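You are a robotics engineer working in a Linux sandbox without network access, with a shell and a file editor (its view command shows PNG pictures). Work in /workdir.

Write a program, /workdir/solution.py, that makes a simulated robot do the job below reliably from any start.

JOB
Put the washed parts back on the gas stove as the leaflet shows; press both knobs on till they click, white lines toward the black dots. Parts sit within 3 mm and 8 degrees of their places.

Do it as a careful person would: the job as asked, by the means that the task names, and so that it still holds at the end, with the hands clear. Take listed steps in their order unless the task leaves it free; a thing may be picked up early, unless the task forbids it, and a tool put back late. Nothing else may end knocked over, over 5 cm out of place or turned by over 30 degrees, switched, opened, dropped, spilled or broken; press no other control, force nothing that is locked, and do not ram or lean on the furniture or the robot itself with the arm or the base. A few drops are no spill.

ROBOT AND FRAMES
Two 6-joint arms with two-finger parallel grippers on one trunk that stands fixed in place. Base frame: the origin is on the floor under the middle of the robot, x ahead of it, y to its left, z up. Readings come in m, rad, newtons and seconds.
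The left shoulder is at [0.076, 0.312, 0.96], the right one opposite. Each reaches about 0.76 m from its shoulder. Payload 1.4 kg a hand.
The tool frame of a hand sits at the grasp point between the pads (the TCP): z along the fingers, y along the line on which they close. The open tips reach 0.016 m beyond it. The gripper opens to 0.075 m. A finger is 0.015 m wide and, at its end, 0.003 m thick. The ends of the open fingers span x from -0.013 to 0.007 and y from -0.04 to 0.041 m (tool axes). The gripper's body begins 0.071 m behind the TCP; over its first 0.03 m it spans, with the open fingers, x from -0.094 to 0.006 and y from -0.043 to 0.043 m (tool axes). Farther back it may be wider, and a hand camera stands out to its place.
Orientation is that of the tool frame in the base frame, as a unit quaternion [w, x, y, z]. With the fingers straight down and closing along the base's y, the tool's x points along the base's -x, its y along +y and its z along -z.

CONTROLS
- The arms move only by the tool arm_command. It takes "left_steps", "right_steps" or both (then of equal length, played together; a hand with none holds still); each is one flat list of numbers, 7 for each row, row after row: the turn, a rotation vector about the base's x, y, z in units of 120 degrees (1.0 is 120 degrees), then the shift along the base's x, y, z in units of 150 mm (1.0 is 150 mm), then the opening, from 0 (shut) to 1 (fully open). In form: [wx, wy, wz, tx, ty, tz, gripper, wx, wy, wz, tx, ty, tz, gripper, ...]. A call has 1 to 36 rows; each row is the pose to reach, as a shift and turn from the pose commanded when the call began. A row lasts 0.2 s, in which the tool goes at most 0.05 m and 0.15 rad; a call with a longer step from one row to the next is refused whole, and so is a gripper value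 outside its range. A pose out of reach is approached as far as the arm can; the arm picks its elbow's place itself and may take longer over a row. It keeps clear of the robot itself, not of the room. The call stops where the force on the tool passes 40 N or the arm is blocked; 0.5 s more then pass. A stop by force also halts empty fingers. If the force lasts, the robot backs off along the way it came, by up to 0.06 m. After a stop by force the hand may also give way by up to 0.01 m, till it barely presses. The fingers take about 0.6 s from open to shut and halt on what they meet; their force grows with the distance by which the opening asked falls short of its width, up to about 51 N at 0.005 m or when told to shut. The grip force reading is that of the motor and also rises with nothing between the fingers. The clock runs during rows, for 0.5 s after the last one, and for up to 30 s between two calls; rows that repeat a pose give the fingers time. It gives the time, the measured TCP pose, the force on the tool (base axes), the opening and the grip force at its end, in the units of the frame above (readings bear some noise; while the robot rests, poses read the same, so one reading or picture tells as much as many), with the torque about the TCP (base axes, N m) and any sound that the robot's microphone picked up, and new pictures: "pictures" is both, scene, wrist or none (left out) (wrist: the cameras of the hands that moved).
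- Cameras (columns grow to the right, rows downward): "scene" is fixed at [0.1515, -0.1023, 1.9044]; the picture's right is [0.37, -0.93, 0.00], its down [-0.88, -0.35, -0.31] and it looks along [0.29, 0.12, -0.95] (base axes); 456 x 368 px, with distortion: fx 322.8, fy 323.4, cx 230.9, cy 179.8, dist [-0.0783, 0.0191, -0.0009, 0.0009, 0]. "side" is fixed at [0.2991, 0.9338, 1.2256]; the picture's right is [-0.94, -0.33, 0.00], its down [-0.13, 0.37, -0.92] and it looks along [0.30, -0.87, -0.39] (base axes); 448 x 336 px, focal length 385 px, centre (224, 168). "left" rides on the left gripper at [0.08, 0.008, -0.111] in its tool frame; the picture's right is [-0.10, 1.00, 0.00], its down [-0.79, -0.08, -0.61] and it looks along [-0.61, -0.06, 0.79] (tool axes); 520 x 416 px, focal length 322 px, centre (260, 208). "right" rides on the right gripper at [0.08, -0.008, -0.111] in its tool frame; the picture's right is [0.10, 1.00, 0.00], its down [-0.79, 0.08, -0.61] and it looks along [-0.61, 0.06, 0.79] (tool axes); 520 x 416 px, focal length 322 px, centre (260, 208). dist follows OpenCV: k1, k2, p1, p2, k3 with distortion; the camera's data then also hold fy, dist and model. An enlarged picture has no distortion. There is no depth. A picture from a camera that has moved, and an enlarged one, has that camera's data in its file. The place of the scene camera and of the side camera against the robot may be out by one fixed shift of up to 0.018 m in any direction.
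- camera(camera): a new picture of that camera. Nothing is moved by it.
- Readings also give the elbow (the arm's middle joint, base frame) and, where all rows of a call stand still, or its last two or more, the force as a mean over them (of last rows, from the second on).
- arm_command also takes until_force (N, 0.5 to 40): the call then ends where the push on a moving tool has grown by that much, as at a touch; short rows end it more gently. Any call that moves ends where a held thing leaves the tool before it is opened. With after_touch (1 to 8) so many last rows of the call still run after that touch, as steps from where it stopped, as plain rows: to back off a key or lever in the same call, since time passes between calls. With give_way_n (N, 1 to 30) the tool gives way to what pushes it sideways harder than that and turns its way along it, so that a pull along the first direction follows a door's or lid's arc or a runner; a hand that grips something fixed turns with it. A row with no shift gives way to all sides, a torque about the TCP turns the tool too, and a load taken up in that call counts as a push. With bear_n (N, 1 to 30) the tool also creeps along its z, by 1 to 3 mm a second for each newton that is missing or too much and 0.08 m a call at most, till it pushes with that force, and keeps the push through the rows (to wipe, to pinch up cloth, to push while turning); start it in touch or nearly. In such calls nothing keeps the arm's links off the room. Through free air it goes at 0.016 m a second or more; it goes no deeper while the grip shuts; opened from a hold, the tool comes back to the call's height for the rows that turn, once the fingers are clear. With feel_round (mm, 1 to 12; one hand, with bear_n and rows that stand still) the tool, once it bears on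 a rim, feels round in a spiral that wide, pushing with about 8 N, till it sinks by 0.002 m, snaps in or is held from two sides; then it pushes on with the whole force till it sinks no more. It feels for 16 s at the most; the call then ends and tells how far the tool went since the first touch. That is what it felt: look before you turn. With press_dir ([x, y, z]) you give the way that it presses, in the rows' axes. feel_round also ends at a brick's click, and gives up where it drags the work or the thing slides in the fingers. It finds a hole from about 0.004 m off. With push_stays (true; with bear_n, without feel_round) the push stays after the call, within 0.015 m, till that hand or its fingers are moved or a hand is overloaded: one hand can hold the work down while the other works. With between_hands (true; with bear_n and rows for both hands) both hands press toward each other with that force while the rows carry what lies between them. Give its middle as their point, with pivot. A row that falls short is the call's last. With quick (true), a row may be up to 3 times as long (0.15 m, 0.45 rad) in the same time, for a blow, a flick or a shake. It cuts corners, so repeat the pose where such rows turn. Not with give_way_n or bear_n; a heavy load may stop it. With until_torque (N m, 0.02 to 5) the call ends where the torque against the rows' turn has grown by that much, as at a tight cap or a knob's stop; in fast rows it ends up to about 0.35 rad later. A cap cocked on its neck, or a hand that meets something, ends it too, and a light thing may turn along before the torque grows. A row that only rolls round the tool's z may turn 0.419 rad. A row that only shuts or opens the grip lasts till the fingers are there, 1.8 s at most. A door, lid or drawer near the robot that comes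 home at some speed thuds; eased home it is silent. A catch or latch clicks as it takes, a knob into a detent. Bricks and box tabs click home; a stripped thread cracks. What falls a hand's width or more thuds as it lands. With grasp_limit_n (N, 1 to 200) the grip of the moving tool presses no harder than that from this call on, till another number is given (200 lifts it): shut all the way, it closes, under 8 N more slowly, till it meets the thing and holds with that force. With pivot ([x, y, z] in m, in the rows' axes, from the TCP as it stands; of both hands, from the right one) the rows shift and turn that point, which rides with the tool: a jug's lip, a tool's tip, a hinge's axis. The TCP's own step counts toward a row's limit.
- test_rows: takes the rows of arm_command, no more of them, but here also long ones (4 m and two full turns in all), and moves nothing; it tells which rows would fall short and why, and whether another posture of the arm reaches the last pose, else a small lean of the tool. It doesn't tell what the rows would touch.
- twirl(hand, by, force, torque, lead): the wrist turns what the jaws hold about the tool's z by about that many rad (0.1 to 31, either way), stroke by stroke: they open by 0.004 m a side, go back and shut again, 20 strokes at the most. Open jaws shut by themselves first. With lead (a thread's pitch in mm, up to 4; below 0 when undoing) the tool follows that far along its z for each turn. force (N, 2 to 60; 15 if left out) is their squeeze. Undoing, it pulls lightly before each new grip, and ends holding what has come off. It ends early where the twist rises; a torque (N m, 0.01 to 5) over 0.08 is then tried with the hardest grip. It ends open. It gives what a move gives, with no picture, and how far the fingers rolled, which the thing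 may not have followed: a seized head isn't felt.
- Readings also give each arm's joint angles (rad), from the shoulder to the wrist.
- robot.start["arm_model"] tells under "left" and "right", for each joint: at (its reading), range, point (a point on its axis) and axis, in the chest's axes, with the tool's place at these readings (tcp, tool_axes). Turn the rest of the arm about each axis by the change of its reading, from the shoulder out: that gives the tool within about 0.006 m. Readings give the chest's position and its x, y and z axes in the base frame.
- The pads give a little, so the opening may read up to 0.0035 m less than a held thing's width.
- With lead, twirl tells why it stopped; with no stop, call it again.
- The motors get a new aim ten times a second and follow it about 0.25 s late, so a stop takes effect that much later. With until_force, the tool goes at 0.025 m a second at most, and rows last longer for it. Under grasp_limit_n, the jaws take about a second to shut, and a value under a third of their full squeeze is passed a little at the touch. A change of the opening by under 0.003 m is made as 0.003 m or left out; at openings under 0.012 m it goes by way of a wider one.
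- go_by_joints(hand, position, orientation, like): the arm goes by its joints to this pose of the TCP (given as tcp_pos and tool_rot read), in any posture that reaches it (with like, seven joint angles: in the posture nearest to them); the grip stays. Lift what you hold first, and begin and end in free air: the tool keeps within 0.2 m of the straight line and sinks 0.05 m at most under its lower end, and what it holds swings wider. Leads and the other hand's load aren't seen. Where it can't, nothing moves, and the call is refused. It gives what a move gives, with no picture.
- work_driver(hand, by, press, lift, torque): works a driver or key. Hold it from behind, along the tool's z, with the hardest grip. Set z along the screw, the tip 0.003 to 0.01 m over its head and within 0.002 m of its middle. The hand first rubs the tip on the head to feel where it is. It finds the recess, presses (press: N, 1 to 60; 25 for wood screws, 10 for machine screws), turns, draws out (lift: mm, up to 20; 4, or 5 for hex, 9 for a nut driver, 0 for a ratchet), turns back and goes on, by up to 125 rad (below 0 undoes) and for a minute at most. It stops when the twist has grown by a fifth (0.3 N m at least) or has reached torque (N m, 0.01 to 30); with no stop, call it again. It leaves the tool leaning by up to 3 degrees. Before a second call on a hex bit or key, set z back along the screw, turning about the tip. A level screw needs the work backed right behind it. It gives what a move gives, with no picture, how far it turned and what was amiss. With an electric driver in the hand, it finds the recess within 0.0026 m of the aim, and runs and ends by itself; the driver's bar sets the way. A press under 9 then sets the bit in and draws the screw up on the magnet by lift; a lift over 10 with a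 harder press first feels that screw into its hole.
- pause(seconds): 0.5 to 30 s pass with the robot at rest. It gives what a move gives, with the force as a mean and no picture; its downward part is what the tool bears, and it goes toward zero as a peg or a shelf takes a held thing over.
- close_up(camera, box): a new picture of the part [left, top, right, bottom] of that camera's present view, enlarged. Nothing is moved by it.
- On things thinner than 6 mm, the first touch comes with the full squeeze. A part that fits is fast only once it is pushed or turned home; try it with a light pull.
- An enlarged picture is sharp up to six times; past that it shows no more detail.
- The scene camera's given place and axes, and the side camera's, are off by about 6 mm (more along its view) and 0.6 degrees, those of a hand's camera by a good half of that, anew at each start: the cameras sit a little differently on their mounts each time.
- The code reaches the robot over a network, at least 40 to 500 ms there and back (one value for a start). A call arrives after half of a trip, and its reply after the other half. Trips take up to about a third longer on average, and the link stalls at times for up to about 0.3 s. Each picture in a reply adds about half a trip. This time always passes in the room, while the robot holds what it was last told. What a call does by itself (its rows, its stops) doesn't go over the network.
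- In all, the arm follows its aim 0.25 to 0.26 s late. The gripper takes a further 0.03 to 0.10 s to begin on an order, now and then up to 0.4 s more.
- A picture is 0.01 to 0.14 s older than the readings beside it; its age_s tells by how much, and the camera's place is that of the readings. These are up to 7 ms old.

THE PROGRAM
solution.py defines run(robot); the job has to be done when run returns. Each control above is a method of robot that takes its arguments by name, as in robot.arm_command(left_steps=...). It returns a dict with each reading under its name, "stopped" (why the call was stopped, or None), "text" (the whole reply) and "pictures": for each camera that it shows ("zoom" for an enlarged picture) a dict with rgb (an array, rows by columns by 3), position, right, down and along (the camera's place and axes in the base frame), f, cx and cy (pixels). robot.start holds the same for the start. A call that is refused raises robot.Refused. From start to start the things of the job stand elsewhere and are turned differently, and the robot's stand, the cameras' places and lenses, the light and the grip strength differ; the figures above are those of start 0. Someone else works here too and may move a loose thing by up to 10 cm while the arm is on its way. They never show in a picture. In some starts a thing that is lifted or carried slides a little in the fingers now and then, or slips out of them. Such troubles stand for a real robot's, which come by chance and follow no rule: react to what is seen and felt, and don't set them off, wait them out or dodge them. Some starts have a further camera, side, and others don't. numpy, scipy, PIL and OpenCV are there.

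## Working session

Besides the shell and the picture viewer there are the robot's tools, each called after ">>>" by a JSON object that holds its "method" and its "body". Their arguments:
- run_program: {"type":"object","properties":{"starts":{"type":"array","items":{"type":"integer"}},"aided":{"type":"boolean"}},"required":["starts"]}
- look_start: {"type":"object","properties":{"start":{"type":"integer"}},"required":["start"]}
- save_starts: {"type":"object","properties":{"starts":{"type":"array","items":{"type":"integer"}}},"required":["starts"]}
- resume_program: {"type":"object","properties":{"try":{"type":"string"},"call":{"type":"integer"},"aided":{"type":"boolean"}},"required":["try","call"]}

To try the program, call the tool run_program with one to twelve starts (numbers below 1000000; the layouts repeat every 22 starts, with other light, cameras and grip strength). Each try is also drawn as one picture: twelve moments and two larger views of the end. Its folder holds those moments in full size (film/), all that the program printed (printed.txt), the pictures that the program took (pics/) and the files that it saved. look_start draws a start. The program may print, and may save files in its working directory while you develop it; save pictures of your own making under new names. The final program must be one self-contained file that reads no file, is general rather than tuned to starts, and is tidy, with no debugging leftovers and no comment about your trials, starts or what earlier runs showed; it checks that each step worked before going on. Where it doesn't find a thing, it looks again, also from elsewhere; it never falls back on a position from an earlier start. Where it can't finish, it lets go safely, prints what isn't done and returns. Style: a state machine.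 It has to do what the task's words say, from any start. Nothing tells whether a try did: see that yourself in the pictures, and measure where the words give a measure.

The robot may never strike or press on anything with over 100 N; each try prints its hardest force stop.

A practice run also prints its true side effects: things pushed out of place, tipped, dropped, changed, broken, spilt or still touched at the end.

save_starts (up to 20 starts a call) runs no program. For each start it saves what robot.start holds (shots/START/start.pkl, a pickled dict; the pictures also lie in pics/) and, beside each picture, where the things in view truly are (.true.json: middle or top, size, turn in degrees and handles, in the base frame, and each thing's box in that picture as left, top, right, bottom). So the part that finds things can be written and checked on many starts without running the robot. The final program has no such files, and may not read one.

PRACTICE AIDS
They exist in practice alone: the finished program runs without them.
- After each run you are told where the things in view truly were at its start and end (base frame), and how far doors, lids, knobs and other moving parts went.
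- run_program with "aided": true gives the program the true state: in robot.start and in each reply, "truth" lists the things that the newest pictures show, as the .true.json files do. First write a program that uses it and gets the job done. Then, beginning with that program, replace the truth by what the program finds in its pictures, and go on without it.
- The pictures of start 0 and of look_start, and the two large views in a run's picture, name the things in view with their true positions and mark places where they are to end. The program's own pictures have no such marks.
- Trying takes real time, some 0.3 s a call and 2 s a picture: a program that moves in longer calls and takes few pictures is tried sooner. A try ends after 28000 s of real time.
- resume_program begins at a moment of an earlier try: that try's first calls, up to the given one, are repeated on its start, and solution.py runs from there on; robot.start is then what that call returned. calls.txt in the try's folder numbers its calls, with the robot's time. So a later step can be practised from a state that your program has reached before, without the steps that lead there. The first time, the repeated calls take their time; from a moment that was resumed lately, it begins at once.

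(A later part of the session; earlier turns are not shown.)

```bash
cd /workdir; ls; wc -l src/*.py
```

```text
__pycache__
backup
build.sh
dev
pics
runs
shots
solution.py
src
start0
tools
view
  102 src/a_head.py
  130 src/b_shape.py
  215 src/c_models.py
  214 src/d_vision.py
   54 src/e_terrain.py
  316 src/f_arm.py
  251 src/g_find.py
  244 src/h_plan.py
  455 src/i_task.py
 1981 total
```

```bash
cd /workdir; cat src/i_task.py
```

```text
# ---------------------------------------------------------------- the job

def ball(centre, radius):
    return centre + radius * np.vstack([np.eye(3), -np.eye(3)])


def likeliest_hole(expected, stuck_at):
    """The spot near the expected one at which a hidden hole most likely lies, given where a part did not go in."""
    spots = expected + lattice((-4, 4), (-4, 4), (0,), 0.25) * MM

    def bell(centre, width):
        return np.exp(-0.5 * np.sum((spots - centre)[:, :2] ** 2, 1) / width ** 2)

    return spots[np.argmax(bell(expected, 1.3 * MM) * np.prod([1 - 0.6 * bell(spot, 0.7 * MM) for spot in stuck_at], 0))]


class Job:
    """A state machine: each state is a method that does one step, checks it and returns the next state.

    wake -> survey -> calibrate -> choose -> look -> plan -> approach -> take -> carry -> align -> insert
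    -> confirm (-> press) -> release -> check -> choose ... -> inspect -> finish. A stopped move leads to recover.
    """
    MOST_TRIES, MOST_MISSES, MOST_MISHAPS = 12, 7, 20
    STOVE_VIEWS = ((-0.12, 0.12, 0.11, -25, 18), (-0.12, 0.02, 0.08, -60, 22), (-0.09, 0.07, 0.09, 0, 32),
                   (-0.14, 0.06, 0.15, -20, 15), (-0.1, 0.1, 0.13, -40, 28))     # over the stove: x, y, z, heading, lean

    def __init__(self, robot):
        self.robot = robot
        self.arms = [Arm(robot, name) for name in ("left", "right")]
        self.boxes = survey_boxes(robot.start["pictures"]["scene"])
        self.parked, self.calibrated = set(), set()
        self.table = self.part = self.arm = self.route = self.grasp = None
        self.hold = self.place = self.place_name = None
        self.clearest = 0.0     # the best score with which the part at hand has been seen from close by
        self.stuck_at = []      # where, beside its place, it has failed to go in
        self.mishaps = self.fresh_starts = self.inspections = self.misses = self.glances = 0

    def run(self):
        state = self.wake
        while state:
            state = self.step(state)

    def step(self, state):
        try:
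            return state()
        except Mishap as mishap:
            print(f"Trouble with the {mishap.arm.name} arm: {mishap}")
            self.arm = mishap.arm
            self.mishaps += 1
            return self.recover if self.mishaps < self.MOST_MISHAPS + 4 else self.report

    # -- helpers

    def terrain(self):
        return self.table.terrain() if self.table else Terrain(TABLE_HEIGHT + 0.1)

    def park(self, *arms):
        for arm in arms:
            if arm not in self.parked:
                arm.travel(facing((0.1, 0.52 * arm.sign, 1.0), 70 * DEG * arm.sign, 0), self.terrain(), opening=75)
                self.parked.add(arm)

    def use(self, arm):
        self.park(*(other for other in self.arms if other is not arm))
        self.parked.discard(arm)
        self.arm = arm

    def overview(self):
        self.park(*self.arms)
        return mosaic([self.robot.close_up(camera="scene", box=box)["pictures"]["zoom"] for box in self.boxes])

    def screens(self, *without):
        """The parts whose places are known, as things that hide what lies behind them."""
        return [(part.kind.shape, part.pose, 1.5 * MM) for part in self.table.parts
                if part.pose is not None and part not in without]

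    def close_up(self, T, margin):
        """An enlarged view of the part at hand, expected at this pose."""
        kind = self.part.kind
        view = View(self.arm.close_up(ball(apply(T, kind.middle), kind.radius + margin)))
        return self.arm.aim([view], self.screens(self.part))[0]

    def sight_stove(self, close_ups=(), screens=()):
        """Correct the arm's idea of its pose by the stove in its pictures."""
        arm, stove = self.arm, self.table.stove
        views = [View(arm.picture()), *close_ups]
        fit = refind_stove(stove, arm.aim(views, [*self.screens(), *screens]), arm.doubt_at(stove[:3, 3]))
        if fit.score > 0.45:
            arm.learn(stove, fit.pose, fit.covariance + np.diag(spread(0.2, 0.2, 0.05, 0.05) ** 2))
        arm.aim(views, self.screens(self.part))
        self.note("stove", fit, stove, views[0])  #D
        return fit.score > 0.45

    def holding(self):
        return self.arm.loaded and abs(self.arm.width + 1 - self.grasp.grip.width) < 3.5

    def held_pose(self):
        return self.arm.tool @ inverse(self.hold)

    def see_in_hand(self, *other_holds):
        """Measure how the part sits in the fingers, where it may have slid or swung."""
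        arm, kind = self.arm, self.part.kind
        if not self.holding():
            raise Mishap(arm, f"the {self.part.name} is not gripped as it was")
        view = self.close_up(self.held_pose(), 0.014)
        fit = max((track(kind, view, arm.tool @ inverse(hold), spread(2, 2, 4, 4)) for hold in (self.hold, *other_holds)),
                  key=lambda fit: fit.merit)
        if fit.score < max(0.5, 0.85 * self.clearest):
            slid = [arm.tool @ pose((x, 0, z), turn([0, swing * DEG, 0])) @ inverse(self.hold) for swing in range(-48, 49, 8)
                    for x, z in itertools.product((-0.008, 0, 0.008), repeat=2)]
            others = [track(kind, view, T, spread(2, 2, 4, 4)) for _, T in matches(kind.shape, slid, view, 6 * MM, MM)[:3]]
            fit = max([fit] + [other for other in others if other.merit > 1.1 * fit.merit], key=lambda fit: fit.merit)
        self.note("in hand", fit, self.held_pose(), view, kind)  #D
        if fit.score < 0.38:
            raise Mishap(arm, f"the {self.part.name} is not to be seen in the hand")
        self.hold, self.clearest = inverse(fit.pose) @ arm.tool, fit.score
        return view

    def entry(self):
        return self.part.kind.entry if self.place_name == "seat" else 0

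    def goal(self, height=0.0):
        """The tool's pose with the part at this height over its place."""
        return shifted(self.place @ self.hold, height * UP)

    def aim(self, height=0.0):
        """The goal, moved to where the part is most likely to go in."""
        forward = Posture(self.arm.base, self.goal()).out
        return shifted(self.goal(height), likeliest_hole(-self.part.kind.short * forward, self.stuck_at))

    def viewpoint(self):
        """A pose from which the hand's camera sees the part, from another side at each try."""
        arm, part = self.arm, self.part
        azimuth = np.arctan2(*(part.middle - arm.base)[1::-1])
        nearest = 0.13 if part.kind is SUPPORT else 0.08
        options = np.array(list(itertools.product(range(-45, 46, 15), range(0, 56, 5), (0, 0.04, 0.1, 0.17))))
        tools = np.array([backed(facing(part.middle, azimuth + swing * DEG, lean * DEG), nearest + farther) for swing, lean, farther in options])
        wanted = ((-30, 0, 30)[part.tries % 3], 0, 0)
        return tools[np.argmin(tool_costs(arm, tools, 75, self.terrain(), 0) + np.sum(((options - wanted) / (35, 30, 0.03)) ** 2, 1))]

    def identify(self, view):
        """Fit the part near where it is thought to be, however it lies."""
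        part, kind, sigma = self.part, self.part.kind, spread(8, 8, 6, 10)
        if kind is SUPPORT:
            turned = [part.pose @ pose(rotation=about_z(yaw * DEG)) for yaw in range(-45, 45, 5)]
            guesses = [part.pose] + [T for _, T in matches(kind.shape, turned, view, 25 * MM, 3 * MM)[:1]]
            return max((fit_support(T, [view], 15 * MM) for T in guesses), key=lambda fit: fit.merit)
        spot = np.r_[part.middle[:2], apply(part.pose, kind.shape.sparse_cloud)[:, 2].min()]
        spots = [spot] + [spot + height * UP for height in (0.012, 0.024) if spot[2] > self.table.stove[2, 3] - 0.01]
        fit = max((recognise(kind, view, guesses, 25 * MM, sigma) for guesses in
                   ([part.pose], [T for at in spots for T in stances(kind, at, range(0, 61, 15))])), key=lambda fit: fit.credit)
        if fit.score < 0.6 or part.lost_at:
            fallen = recognise(kind, view, stances(kind, spot, range(75, 181, 15)), 25 * MM, sigma)
            fit = fallen if fallen.credit > 1.1 * fit.credit + 3 else fit
        return right_way_up(kind, fit, view, sigma) if kind in CROWNS + CAPS and fit.convincing else fit

    def not_there(self):
        self.part.not_found_at.append(self.part.middle)
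        return self.survey

    def note(self, *what):  #D
        pass  #D
  #D
    # -- states: getting to know the table

    def wake(self):
        for arm in self.arms:
            arm.find_mount([self.robot.start["pictures"][arm.name]])
        return self.survey

    def survey(self):
        view = self.overview()
        if self.table is None:
            stove = find_stove(view)
            self.note("stove in scene", stove)  #D
            if stove.score < 0.3:
                return self.start_afresh
            self.table = Table(stove.pose, [fit.pose for fit in find_boards(view, stove.pose) if fit.score > 0.3])
        self.table.locate(view)
        return self.calibrate

    def calibrate(self):
        for arm in self.arms[::-1]:
            if arm in self.calibrated:
                continue
            self.use(arm)
            sightings = 0
            for x, y, z, heading, lean in self.STOVE_VIEWS:
                if sightings < 3:
                    tool = facing(apply(self.table.stove, (x, y * arm.sign, z)), heading * DEG * arm.sign, lean * DEG)
                    arm.travel(tool, self.terrain(), pictures="wrist")
                    sightings += self.sight_stove()
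            if sightings < 2:
                return self.start_afresh
            self.calibrated.add(arm)
        return self.choose

    def start_afresh(self):
        self.park(*self.arms)
        self.table, self.calibrated = None, set()
        for arm in self.arms:
            arm.calibration = Calibration(arm.base)
        self.fresh_starts += 1
        return self.survey if self.fresh_starts < 3 else self.finish

    # -- states: taking a part

    def choose(self):
        self.part = part = next((part for part in self.table.parts if not part.seated), None)
        if part is None:
            return self.inspect
        part.tries += 1
        if part.tries > self.MOST_TRIES or self.mishaps >= self.MOST_MISHAPS:
            return self.finish
        if part.pose is None:
            part.not_found_at.clear()
            return self.survey
        self.route = Route(self.table, self.arms, part)
        grasp = self.route.best_grasp(None if self.arm in self.parked else self.arm)
        self.use(grasp.arm if grasp else min(self.arms, key=lambda arm: flat_distance(arm.base, part.middle)))
        return self.look

    def look(self):
        arm, part, kind = self.arm, self.part, self.part.kind
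        on_stove = self.table.ground().under(part.middle)[2] > self.table.level + 0.04
        arm.travel(self.viewpoint(), self.terrain(), opening=75)
        view = self.close_up(part.pose, 0.03)
        if on_stove:
            self.sight_stove()
            arm.aim([view], self.screens(part))
        fit = self.identify(view)
        self.note("look", fit, part.pose, view, kind)  #D
        if not fit.convincing:
            return self.not_there()
        part.pose = fit.pose
        part.seated = self.table.in_place(part)
        if part.seated:
            return self.choose
        drop = self.table.ground().drop(apply(part.pose, kind.shape.cloud))
        self.note("drop %.1f" % (drop / MM))  #D
        if abs(drop) < 0.012 and not on_stove:
            before = arm.tool
            arm.learn(shifted(part.pose, -drop * UP), part.pose, np.diag(spread(100, 1.5, 30, 30) ** 2))
            part.pose = arm.tool @ inverse(before) @ part.pose
        self.clearest = fit.score
        return self.plan

    def plan(self):
        self.grasp = self.route.best_grasp(self.arm)
        if self.grasp is None:
            return self.not_there()
        return self.approach if self.grasp.arm is self.arm else self.choose

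    def approach(self):
        arm, part = self.arm, self.part
        arm.travel(backed(part.pose @ self.grasp.tool, 0.033), self.terrain(), opening=self.grasp.opening)
        view = self.close_up(part.pose, 0.015)
        fit = track(part.kind, view, part.pose, spread(3, 3, 1.5, 2))
        self.note("approach", fit, part.pose, view, part.kind)  #D
        if fit.score > max(0.38, 0.55 * self.clearest):
            part.pose, self.clearest = fit.pose, fit.score
            return self.take
        fit = self.identify(view)
        self.note("second look", fit, part.pose, view, part.kind)  #D
        arm.move(backed(arm.tool, 0.04))
        if not fit.convincing or part.tries >= self.MOST_TRIES:
            return self.choose
        part.pose, part.tries = fit.pose, part.tries + 1
        return self.plan

    def take(self):
        arm, part, grasp = self.arm, self.part, self.grasp
        tool = part.pose @ grasp.tool
        arm.move(backed(tool, 0.01), pace=0.015)
        arm.settle(backed(tool, 0.004), 2 * MM, 1)
        arm.settle(tool, 1.2 * MM, 3)
        arm.trace("take", tool)  #D
        self.hold = inverse(part.pose) @ arm.tool
        arm.grip(0)
        if not self.holding():
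            if not arm.loaded:
                part.not_found_at.append(part.middle)
            arm.grip(grasp.opening)
            arm.move(backed(tool, 0.05))
            return self.choose
        self.hold[:3, 3] -= self.hold[:3, 1] * (self.hold[:3, 1] @ (self.hold[:3, 3] - grasp.tool[:3, 3]))
        lifted = shifted(arm.tool, self.route.rise * UP)
        part.pose, part.clicked, part.lost_at, part.not_found_at = None, False, [], []
        arm.clicked = False
        arm.move(lifted, pace=0.01)
        arm.settle(lifted, 4 * MM, 2)
        arm.clicked = False
        arm.allow_for_sag()
        self.see_in_hand(*[grasp.shut] * (not np.allclose(grasp.shut, grasp.tool)))
        self.misses, self.stuck_at = 0, []
        return self.carry

    # -- states: putting it in its place

    def carry(self):
        arm, kind = self.arm, self.part.kind
        names = ("seat", "rest") if self.misses < self.MOST_MISSES else ("rest",)
        self.place_name, self.place = self.route.best_place(self.grasp, self.hold, names)
        if self.place is None:
            return self.let_go
        self.glances = 0
        load = apply(inverse(self.hold), kind.shape.sparse_cloud)
        arm.travel(self.aim(self.entry() + 0.014), self.terrain(), load, pictures="wrist")
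        return self.align

    def align(self):
        arm, kind = self.arm, self.part.kind
        self.sight_stove([self.see_in_hand()], [(kind.shape, self.held_pose(), 1.5 * MM)])
        if not kind.period:
            self.place = self.place @ pose(rotation=about_z(yaw_of(inverse(self.place) @ self.held_pose())))
        self.glances += 1
        if self.glances == 1 and not np.isfinite(self.route.cost_at(self.place_name, self.grasp, self.goal()[None])[0]):
            name, place = self.route.best_place(self.grasp, self.hold, ("seat", "rest"))
            if place is None or name != self.place_name or length(difference(place, self.place)[3:]) > 15 * DEG:
                return self.carry
        hover = self.aim(self.entry() + 3.5 * MM)
        miss = arm.miss(hover)
        arm.trace("seen", self.goal())  #D
        if self.glances > 1 and (length(miss[:2]) < 1.1 * MM and length(miss[3:]) < 1.3 * DEG or self.glances > 3):
            return self.insert
        arm.sink(hover, 7)
        return self.align if self.place_name == "seat" else self.insert

    def insert(self):
        arm, goal = self.arm, self.goal()
        arm.clicked = False
        free_lag, free_force = arm.lag, arm.force[2]
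        step = arm.miss(self.aim()) * (1, 1, 0, 1, 1, 1)
        offset, touched = -arm.miss(goal)[:3], []
        for _ in range(12):
            step[2] = -min(offset[2] + 1.5 * MM, 5.5 * MM)
            arm.nudge(step, 3 * MM)
            arm.trace("down", goal)  #D
            step, offset = np.zeros(6), -arm.miss(goal)[:3]
            touched += [offset] if offset[2] < self.entry() + MM else []
            skidding = touched and flat_distance(offset, touched[0]) > 3 * MM
            if offset[2] < 0.8 * MM or skidding or arm.lag - free_lag > 5.5 * MM or arm.force[2] - free_force > 11:
                break
        self.stuck_at += touched or [offset]
        return self.confirm if self.place_name == "seat" else self.release

    def confirm(self):
        kind = self.part.kind
        self.see_in_hand()
        miss = difference(self.held_pose(), self.place)
        gap = (apply(self.held_pose(), kind.shape.sparse_cloud) - apply(self.place, kind.shape.sparse_cloud))[:, 2].max()
        self.note("gap %.1f" % (gap / MM), Fit(self.held_pose()), self.place)  #D
        if gap > min(kind.entry - 2 * MM, 7.5 * MM) or kind is KNOB and abs(miss[5]) > 6 * DEG and not self.arm.clicked:
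            return self.retry
        return self.press if kind is KNOB else self.release

    def press(self):
        arm = self.arm
        for _ in range(12):
            if arm.clicked or arm.force[2] > 32:
                break
            arm.nudge(np.r_[-3 * MM * UP, 0, 0, 0], 3 * MM)
            arm.trace("press", self.goal())  #D
        return self.release if arm.clicked else self.retry

    def retry(self):
        arm = self.arm
        arm.move(shifted(arm.tool, max(self.goal(self.entry() + 0.011)[2, 3] - arm.tool[2, 3], 0.004) * UP), pace=0.01, pictures="wrist")
        self.misses += 1
        self.glances = 0
        return self.align if self.misses < self.MOST_MISSES else self.carry

    def release(self):
        arm, part = self.arm, self.part
        part.pose, part.clicked = self.held_pose(), arm.clicked
        arm.nudge(0.7 * difference(arm.reading, arm.command))
        arm.grip(self.grasp.grip.opening)
        arm.move(backed(arm.tool, 0.045), pictures="wrist" if self.place_name == "seat" else "none")
        arm.allow_for_sag()
        if tilt_of(self.place) > 10 * DEG:
            part.lost_at = [self.table.ground().under(part.middle)]
        return self.check if self.place_name == "seat" else self.choose

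    def check(self):
        part, kind = self.part, self.part.kind
        view = self.close_up(part.pose, 0.015)
        self.sight_stove([view])
        fit = max((track(kind, view, guess, spread(2, 3, 3, 3)) for guess in (part.pose, self.place)), key=lambda fit: fit.merit)
        self.note("placed", fit, self.place, view, kind)  #D
        if fit.score > 0.4:
            part.pose = fit.pose
            part.seated = self.table.in_place(part)
        return self.choose

    # -- states: trouble, and the end

    def recover(self):
        """After a stopped move: get clear, then go on with the part in the hand or look for it."""
        arm, part = self.arm, self.part
        self.parked.discard(arm)
        if arm.opening > 0:
            arm.move(shifted(backed(arm.tool, 0.03), 0.01 * UP))
            return self.survey
        if arm.clicked and part.kind is KNOB:
            return self.release
        if not arm.loaded or not self.holding() or self.misses >= self.MOST_MISSES or self.mishaps >= self.MOST_MISHAPS:
            return self.let_go
        self.misses += 3
        arm.move(shifted(arm.tool, 0.02 * UP))
        self.see_in_hand()
        return self.carry

    def let_go(self):
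        """Lower what the hand may still hold onto whatever lies under it, and open."""
        arm, part = self.arm, self.part
        held = self.held_pose()
        part.pose, part.lost_at = None, [self.table.ground().under(apply(held, part.kind.middle))]
        if arm.loaded:
            points = np.vstack([apply(held, part.kind.shape.sparse_cloud), apply(arm.tool, hand_cloud(round(arm.width)))])
            lowered = shifted(arm.tool, -max(self.terrain().clearance_below(points) - 2 * MM, 0) * UP)
            try:
                arm.move(lowered, pace=0.005, until_force=20)
            except Mishap:
                pass
            arm.grip(self.grasp.opening)
        arm.move(shifted(backed(arm.tool, 0.03), 0.015 * UP))
        return self.survey

    def inspect(self):
        """Look the finished stove over from above; what is in doubt is looked at from close by."""
        self.inspections += 1
        view = self.overview()
        for part in self.table.parts:
            if part.kind not in BODIES + CROWNS:
                view.screens = self.screens(part)
                fit = track(part.kind, view, self.table.seat(part), spread(1.5, 0.5, 1, 3))
                self.note("inspect " + part.name, fit, self.table.seat(part))  #D
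                part.seated = self.inspections > 1 or fit.score > 0.35 and flat_distance(fit.pose[:3, 3], self.table.seat(part)[:3, 3]) < 4.5 * MM
        return self.finish if all(part.seated for part in self.table.parts) else self.choose

    def finish(self):
        self.park(*self.arms)
        return self.report

    def report(self):
        if self.table is None:
            print("Not done: the stove was not found.")
        for part in self.table.parts if self.table else ():
            if not part.seated:
                print(f"Not done: the {part.name} is not in its place.")


def run(robot):
    Job(robot).run()
```

```bash
cd /workdir; cat src/a_head.py src/f_arm.py
```

```text
"""Put the washed parts back on a two-burner gas stove, in the order of its leaflet."""
import itertools
from dataclasses import dataclass, field
from functools import cached_property, lru_cache

import cv2
import numpy as np
from scipy.spatial import ConvexHull, cKDTree
from scipy.spatial.transform import Rotation

cv2.setNumThreads(1)

MM = 0.001
DEG = np.pi / 180
UP = np.array([0.0, 0.0, 1.0])


# ---------------------------------------------------------------- poses (4 x 4 matrices)

def pose(position=(0, 0, 0), rotation=None):
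    T = np.eye(4)
    T[:3, 3] = position
    if rotation is not None:
        T[:3, :3] = rotation
    return T


def turn(vector):
    return cv2.Rodrigues(np.asarray(vector, float))[0]


def turn_of(R):
    return Rotation.from_matrix(R[:3, :3]).as_rotvec()


def about_z(angle):
    return turn([0, 0, angle])


def inverse(T):
    return pose(-T[:3, :3].T @ T[:3, 3], T[:3, :3].T)


def apply(T, points):
    """Points carried by a pose, or by each pose of a stack."""
    origin = T[:3, 3] if T.ndim == 2 else T[:, None, :3, 3]
    return np.asarray(points) @ np.swapaxes(T[..., :3, :3], -1, -2) + origin


def nudged(T, step):
    """T shifted by step[:3] and turned by step[3:] about its own origin, in world axes."""
    moved = shifted(T, step[..., :3])
    moved[..., :3, :3] = Rotation.from_rotvec(step[..., 3:]).as_matrix() @ T[..., :3, :3]
    return moved


def shifted(T, shift):
    moved = T.copy()
    moved[..., :3, 3] += shift
    return moved


def blend(A, B, share):
    return nudged(A, share * difference(B, A))


def difference(A, B):
    """The step that nudges B into A."""
    return np.r_[A[:3, 3] - B[:3, 3], turn_of(A[:3, :3] @ B[:3, :3].T)]


def wrap(angle, period=2 * np.pi):
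    return (angle + period / 2) % period - period / 2


def yaw_of(T):
    return np.arctan2(T[1, 0] - T[0, 1], T[0, 0] + T[1, 1])


def tilt_of(T):
    return np.arccos(np.clip(T[2, 2], -1, 1))


def length(vector):
    return float(np.linalg.norm(vector))


def flat_distance(a, b):
    return length(a[:2] - b[:2])


def lever(offset):
    """Turns a small step about one point into the same step about a point at this offset."""
    matrix = np.eye(6)
    matrix[:3, 3:] = np.cross(np.eye(3), offset).T
    return matrix


def spread(xy, z, tilt, yaw):
    """Standard deviations of a pose, from millimetres and degrees."""
    return np.array([xy * MM, xy * MM, z * MM, tilt * DEG, tilt * DEG, yaw * DEG])

# ---------------------------------------------------------------- the arms

class Posture:
    """The joints of an arm that put its tool at a pose, or at each pose of a stack."""
    UPPER_ARM, FOREARM, FULL_STRETCH = 0.264, np.hypot(0.245, 0.06), 0.506

    def __init__(self, base, T):
        self.base, self.tool = base, T
        x, y, z = (T[..., :3, k] for k in range(3))
        self.wrist = T[..., :3, 3] - 0.044 * x - 0.1663 * z
        away = self.wrist - base
        self.azimuth = np.arctan2(away[..., 1], away[..., 0])
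        self.out = np.stack([np.cos(self.azimuth), np.sin(self.azimuth), 0 * self.azimuth], -1)
        self.across = np.cross(UP, self.out)
        self.side = np.arcsin(np.clip(np.sum(z * self.across, -1), -1, 1))
        self.pitch = np.arctan2(np.sum(z * self.out, -1), -z[..., 2])
        self.hinge = self.in_plane(self.pitch)
        self.roll = np.arctan2(np.sum(self.hinge * y, -1), -np.sum(self.hinge * x, -1))
        radial = np.hypot(away[..., 0], away[..., 1]) - 0.02 - 0.074 * np.sin(self.pitch)
        height = away[..., 2] + 0.074 * np.cos(self.pitch)
        self.stretch = np.hypot(radial, height)
        self.rise = np.arctan2(height, radial)
        self.upper_rise = self.rise + self.corner(self.UPPER_ARM, self.FOREARM)
        self.bend = self.rise - self.corner(self.FOREARM, self.UPPER_ARM) - np.arctan2(0.06, 0.245) + np.pi / 2 - self.pitch

    def in_plane(self, rise):
        return np.cos(rise)[..., None] * self.out + np.sin(rise)[..., None] * UP

    def corner(self, near, far):
        return np.arccos(np.clip((near ** 2 + self.stretch ** 2 - far ** 2) / (2 * near * self.stretch), -1, 1))

    def strain(self):
        """Zero for an easy posture, about one for each limit that is near, infinite beyond one."""
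        nearness = np.stack([(self.stretch - 0.45) / (self.FULL_STRETCH - 0.45), (0.26 - self.stretch) / 0.06,
                             (abs(self.roll) - 1.5) / 0.47, (abs(self.bend) - 1.2) / 0.22, (abs(self.side) - 0.6) / 0.6])
        return np.where(nearness.max(0) > 1, np.inf, np.sum(np.maximum(nearness, 0) ** 3, 0))

    def error_rates(self):
        """How the tool's true pose departs from the reading for each unit of each known kind of error."""
        tcp, R = self.tool[..., :3, 3], self.tool[..., :3, :3]
        shoulder = self.base + 0.02 * self.out
        level = [0 * tcp + axis for axis in np.eye(3)]
        pitches = [shoulder, shoulder + self.UPPER_ARM * self.in_plane(self.upper_rise),
                   shoulder + self.stretch[..., None] * self.in_plane(self.rise)]
        loaded = [(point, self.across) for point in pitches] + [(self.wrist, self.hinge)]
        weight = tcp + R @ (-0.044, 0, -0.11)

        def swing(point, axis):
            return np.concatenate([np.cross(axis, tcp - point), axis], -1)

        def slide(axis):
            return np.concatenate([axis, 0 * axis], -1)

        rates = [swing(*joint) for joint in loaded + [(self.wrist, R[..., 2])]]
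        rates += [swing(point, axis) * np.sum(np.cross(UP, weight - point) * axis, -1)[..., None] / 0.4 for point, axis in loaded]
        for point, axes in ((self.base, level), (tcp, [R[..., k] for k in range(3)]), (tcp, level)):
            rates += [slide(axis) for axis in axes] + [swing(point, axis) for axis in axes]
        return np.stack(rates, -1)


def wrist_rotation(azimuth, pitch, side, roll):
    return Rotation.from_euler("ZYX", [azimuth, -pitch, side]).as_matrix() @ np.diag([-1.0, 1.0, -1.0]) @ about_z(roll)


def facing(position, heading, lean):
    """A tool pose with level jaws and fingers that lean toward the heading."""
    return pose(position, wrist_rotation(heading, lean, 0, 0))


class Calibration:
    """Learns from landmarks how an arm's true pose differs from its readings (a Kalman filter).

    The errors are offsets and sag of the joints, a shift and turn of the arm's base and of its tool,
    and play, which holds only until the arm has moved on.
    """
    PLAY = spread(1.0, 0.6, 0.15, 0.2)

    def __init__(self, base):
        self.base = base
        self.errors = np.r_[np.zeros(5), np.full(4, 0.5 * DEG), np.zeros(18)]
        self.doubt = np.diag(np.r_[np.array([1.2, 1.2, 2.5, 1.5, 1.5, 0.4, 0.4, 0.4, 0.4]) * DEG,
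                                   spread(20, 25, 1.5, 1.2), spread(3, 3, 0.5, 1.2), self.PLAY] ** 2)

    def true(self, reading):
        return nudged(reading, Posture(self.base, reading).error_rates() @ self.errors)

    def reading(self, true, rounds=3):
        reading = true
        for _ in range(rounds):
            reading = nudged(true, -Posture(self.base, reading).error_rates() @ self.errors)
        return reading

    def covariance(self, reading):
        rates = Posture(self.base, reading).error_rates()
        return rates @ self.doubt @ rates.T

    def forget_play(self, distance):
        keep = np.r_[np.ones(21), np.full(6, np.exp(-distance / 0.15))]
        self.errors *= keep
        self.doubt *= np.outer(keep, keep)
        self.doubt[21:, 21:] += np.diag(self.PLAY ** 2) * (1 - keep[-1] ** 2)

    def learn(self, reading, true, noise):
        rates = Posture(self.base, reading).error_rates()
        gain = self.doubt @ rates.T @ np.linalg.inv(rates @ self.doubt @ rates.T + noise)
        self.errors += gain @ (difference(true, reading) - rates @ self.errors)
        self.doubt -= gain @ rates @ self.doubt
        self.doubt = (self.doubt + self.doubt.T) / 2


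class Mishap(Exception):
    """A move did not end as it should: the arm was stopped, or what it held has gone."""

    def __init__(self, arm, why):
        super().__init__(why)
        self.arm = arm


class Arm:
    """One arm. Poses given to it and by it are true poses in the world, not readings."""
    ROW_SHIFT, ROW_TURN = 0.04, 0.13

    def __init__(self, robot, name):
        self.robot, self.name = robot, name
        self.sign = 1 if name == "left" else -1
        self.base = np.array(robot.start["chest position"]) + (0.06, 0.3 * self.sign, 0)
        self.calibration = Calibration(self.base)
        self.reading = None
        self.clicked = False    # whether a click was heard since this was last cleared
        self.take(robot.start)
        self.command = self.reading
        self.opening = 75.0
        self.lens = View(robot.start["pictures"][name], inverse(self.reading))
        self.mount = np.eye(4)

    def take(self, reply):
        w, x, y, z = reply[f"{self.name}_tool_rot"]
        before, self.reading = self.reading, pose(reply[f"{self.name}_tcp_pos"], Rotation.from_quat([x, y, z, w]).as_matrix())
        if before is not None:
            step = difference(self.reading, before)
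            self.calibration.forget_play(length(step[:3]) + 0.15 * length(step[3:]))
        self.reply = reply
        self.clicked |= any(sound in str(reply.get("heard")) for sound in ("snap", "click"))
        self.width = reply[f"{self.name}_grip_width"] / MM
        self.force = np.array(reply[f"{self.name}_contact_force"])

    @property
    def tool(self):
        return self.calibration.true(self.reading)

    @property
    def lag(self):
        """How far the arm rests above its command: it grows as the hand presses down on something."""
        return self.reading[2, 3] - self.command[2, 3]

    @property
    def loaded(self):
        return self.opening == 0 and self.width > 2.5

    def strain(self, tools):
        return Posture(self.base, self.calibration.reading(tools, 1)).strain()

    # -- moving

    def play(self, commands, opening=None, **options):
        """Send poses as rows."""
        self.opening = self.opening if opening is None else opening
        while commands:
            rows = []
            for command in commands[:36]:
                step = difference(command, self.command)
                if length(step[3:]) > 2.0:
                    break
                rows.append([*step[3:] / (120 * DEG), *step[:3] / 0.15, min(self.opening / 75, 1.0)])
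            try:
                self.take(self.robot.arm_command(**{f"{self.name}_steps": np.ravel(rows).tolist()}, **options))
            except self.robot.Refused as refusal:
                raise Mishap(self, str(refusal)) from refusal
            self.command, commands = commands[len(rows) - 1], commands[len(rows):]
            if self.reply["stopped"]:
                self.command = self.reading
                raise Mishap(self, self.reply["stopped"])

    def allow_for_sag(self):
        """In free air: count further moves from where the arm has come to rest, if that is far from its command."""
        if length(difference(self.command, self.reading)[:3]) > 5 * MM:
            self.command = self.reading

    def rows(self, start, end, pace):
        step = difference(end, start)
        count = int(np.ceil(max(length(step[:3]) / pace, length(step[3:]) / self.ROW_TURN, 1)))
        return [blend(start, end, (k + 1) / count) for k in range(count)]

    def within_reach(self, reading):
        """The pose leaned and drawn back toward the shoulder as far as it has to be."""
        for _ in range(2):
            posture = Posture(self.base, reading)
            too_far = max(posture.stretch - Posture.FULL_STRETCH - 0.003, 0) / np.cos(posture.rise)
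            reading = nudged(reading, np.r_[-too_far * posture.out, -max(posture.bend - 1.43, 0) * posture.across])
        return reading

    def move(self, *tools, pace=0.02, opening=None, **options):
        """Go through poses in straight lines, resting at each."""
        commands = [self.command]
        for tool in tools:
            commands += self.rows(commands[-1], self.within_reach(self.calibration.reading(tool)), pace)
            commands.append(commands[-1])
        self.play(commands[1:], opening, **options)

    def nudge(self, step, pace=0.01):
        self.play(self.rows(self.command, nudged(self.command, step), pace))

    def miss(self, tool):
        """The step from where the hand rests to a pose."""
        return difference(self.calibration.reading(tool), self.reading)

    def settle(self, tool, tolerance, tries):
        """Correct the command until the soft joints really rest at the pose."""
        for _ in range(tries):
            miss = self.miss(tool)
            if length(miss[:3]) < tolerance and length(miss[3:]) < 0.6 * DEG:
                return
            self.nudge(miss)

    def sink(self, tool, tries):
        """Settle from above without turning back up, so that the joints' friction keeps its direction."""
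        for _ in range(tries):
            miss = self.miss(tool)
            if length(miss[:2]) < 0.6 * MM and -1.5 * MM < miss[2] < 2 * MM and length(miss[3:]) < 0.5 * DEG:
                return
            miss[2] = np.clip(0.6 * miss[2], -6 * MM, 0) if miss[2] < 2 * MM else miss[2]
            self.nudge(miss)
            self.trace("sink", tool)  #D

    def trace(self, what, goal):  #D
        print(f"      {what}", (difference(self.tool, goal) / spread(1, 1, 1, 1)).round(1), "lag", (difference(self.command, self.reading)[:3] / MM).round(1), "F", self.force.round())  #D
  #D
    def grip(self, opening, **options):
        self.play([self.command] * 2, opening, **options)

    def travel(self, goal, terrain, load=np.zeros((0, 3)), opening=None, **options):
        """Go to a pose in an arch over the terrain, with the points of what the hand carries."""
        points = np.vstack([hand_cloud(round(max(self.width, opening or 0))), load])
        ends = self.command, self.within_reach(self.calibration.reading(goal))
        angles = [np.array([p.azimuth, p.pitch, p.side, p.roll]) for p in (Posture(self.base, end) for end in ends)]
        run = ends[1][:3, 3] - ends[0][:3, 3]
        count = int(max(length(run) / 0.03, length(angles[1] - angles[0]) / 0.11)) + 2
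        shares = np.linspace(0, 1, count)
        path = np.array([pose(ends[0][:3, 3] + s * run, wrist_rotation(*(angles[0] + s * (angles[1] - angles[0])))) for s in shares])
        for _ in range(3):
            lifts = np.maximum(terrain.lift(apply(self.calibration.true(path), points)) + 12 * MM, 0)
            path[:, 2, 3] = arch(path[:, 2, 3] + lifts)
            path = np.array([self.within_reach(T) for T in path])
        commands = [self.command]
        for index, command in enumerate([*path, ends[1]]):
            gap = difference(command, commands[-1])
            if length(gap) > 1e-4:
                commands += self.rows(commands[-1], command, self.ROW_SHIFT)
                if index in (0, count - 1):
                    commands.append(command)
        self.play(commands[1:] + [ends[1]], opening, **options)
        self.allow_for_sag()

    # -- seeing

    def aim(self, views, screens=()):
        """Place pictures just taken by the hand's camera in the world, behind the hand and other screens."""
        tool = self.tool
        for view in views:
            view.camera = tool @ self.mount @ inverse(self.reading) @ view.reported
            view.screens = [(hand_screen(round(self.width)), tool, 1.5 * MM), *screens]
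        return views

    def picture(self):
        return self.reply.get("pictures", {}).get(self.name) or self.robot.camera(camera=self.name)["pictures"][self.name]

    def close_up(self, points):
        """An enlarged picture of the region that holds these points of the world."""
        lens = self.lens
        pixels = lens.project(apply(inverse(self.tool @ self.mount), points))
        half = lens.size / 2 * np.clip((np.ptp(pixels, axis=0) / lens.size).max(), 1 / 6, 1)
        middle = np.clip((pixels.min(0) + pixels.max(0)) / 2, half, lens.size - half)
        return self.robot.close_up(camera=self.name, box=np.r_[middle - half, middle + half].tolist())["pictures"]["zoom"]

    def learn(self, landmark, seen, covariance):
        """Take into account that a landmark of known pose was seen elsewhere."""
        tool = self.tool
        carry = lever(tool[:3, 3] - landmark[:3, 3])
        self.calibration.learn(self.reading, landmark @ inverse(seen) @ tool, carry @ covariance @ carry.T)

    def doubt_at(self, point):
        """Covariance of the pose in which the camera sees a thing at this point."""
        carry = lever(point - self.tool[:3, 3])
        return carry @ self.calibration.covariance(self.reading) @ carry.T

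    def find_mount(self, pictures):
        """Learn how the camera really sits from where it sees the open fingers."""
        fingers = finger_edges(round(self.width))
        views = [View(picture, inverse(self.reading)) for picture in pictures]
        starts = []
        for depth in (0.93, 0.965, 1.0, 1.035, 1.07):
            T = pose(views[0].eye * (1 - depth))
            starts += [pose(swung(T, views[0], shift)[:3, 3]) for _, shift in best_shifts(fingers, T, views[0], 10 * MM, 0.5 * MM)]
        fit = max((refine(fingers, T, views, spread(5, 5, 0.4, 0.4), np.eye(4), 1.5 * MM) for T in starts), key=lambda f: f.score)
        if fit.score > 0.45:
            self.mount = inverse(fit.pose)
        return fit.score > 0.45


def arch(heights):
    """The lowest profile without a dip that stays above the heights."""
    rising = np.maximum.accumulate(heights)
    falling = np.maximum.accumulate(heights[::-1])[::-1]
    return np.minimum(rising, falling)
```

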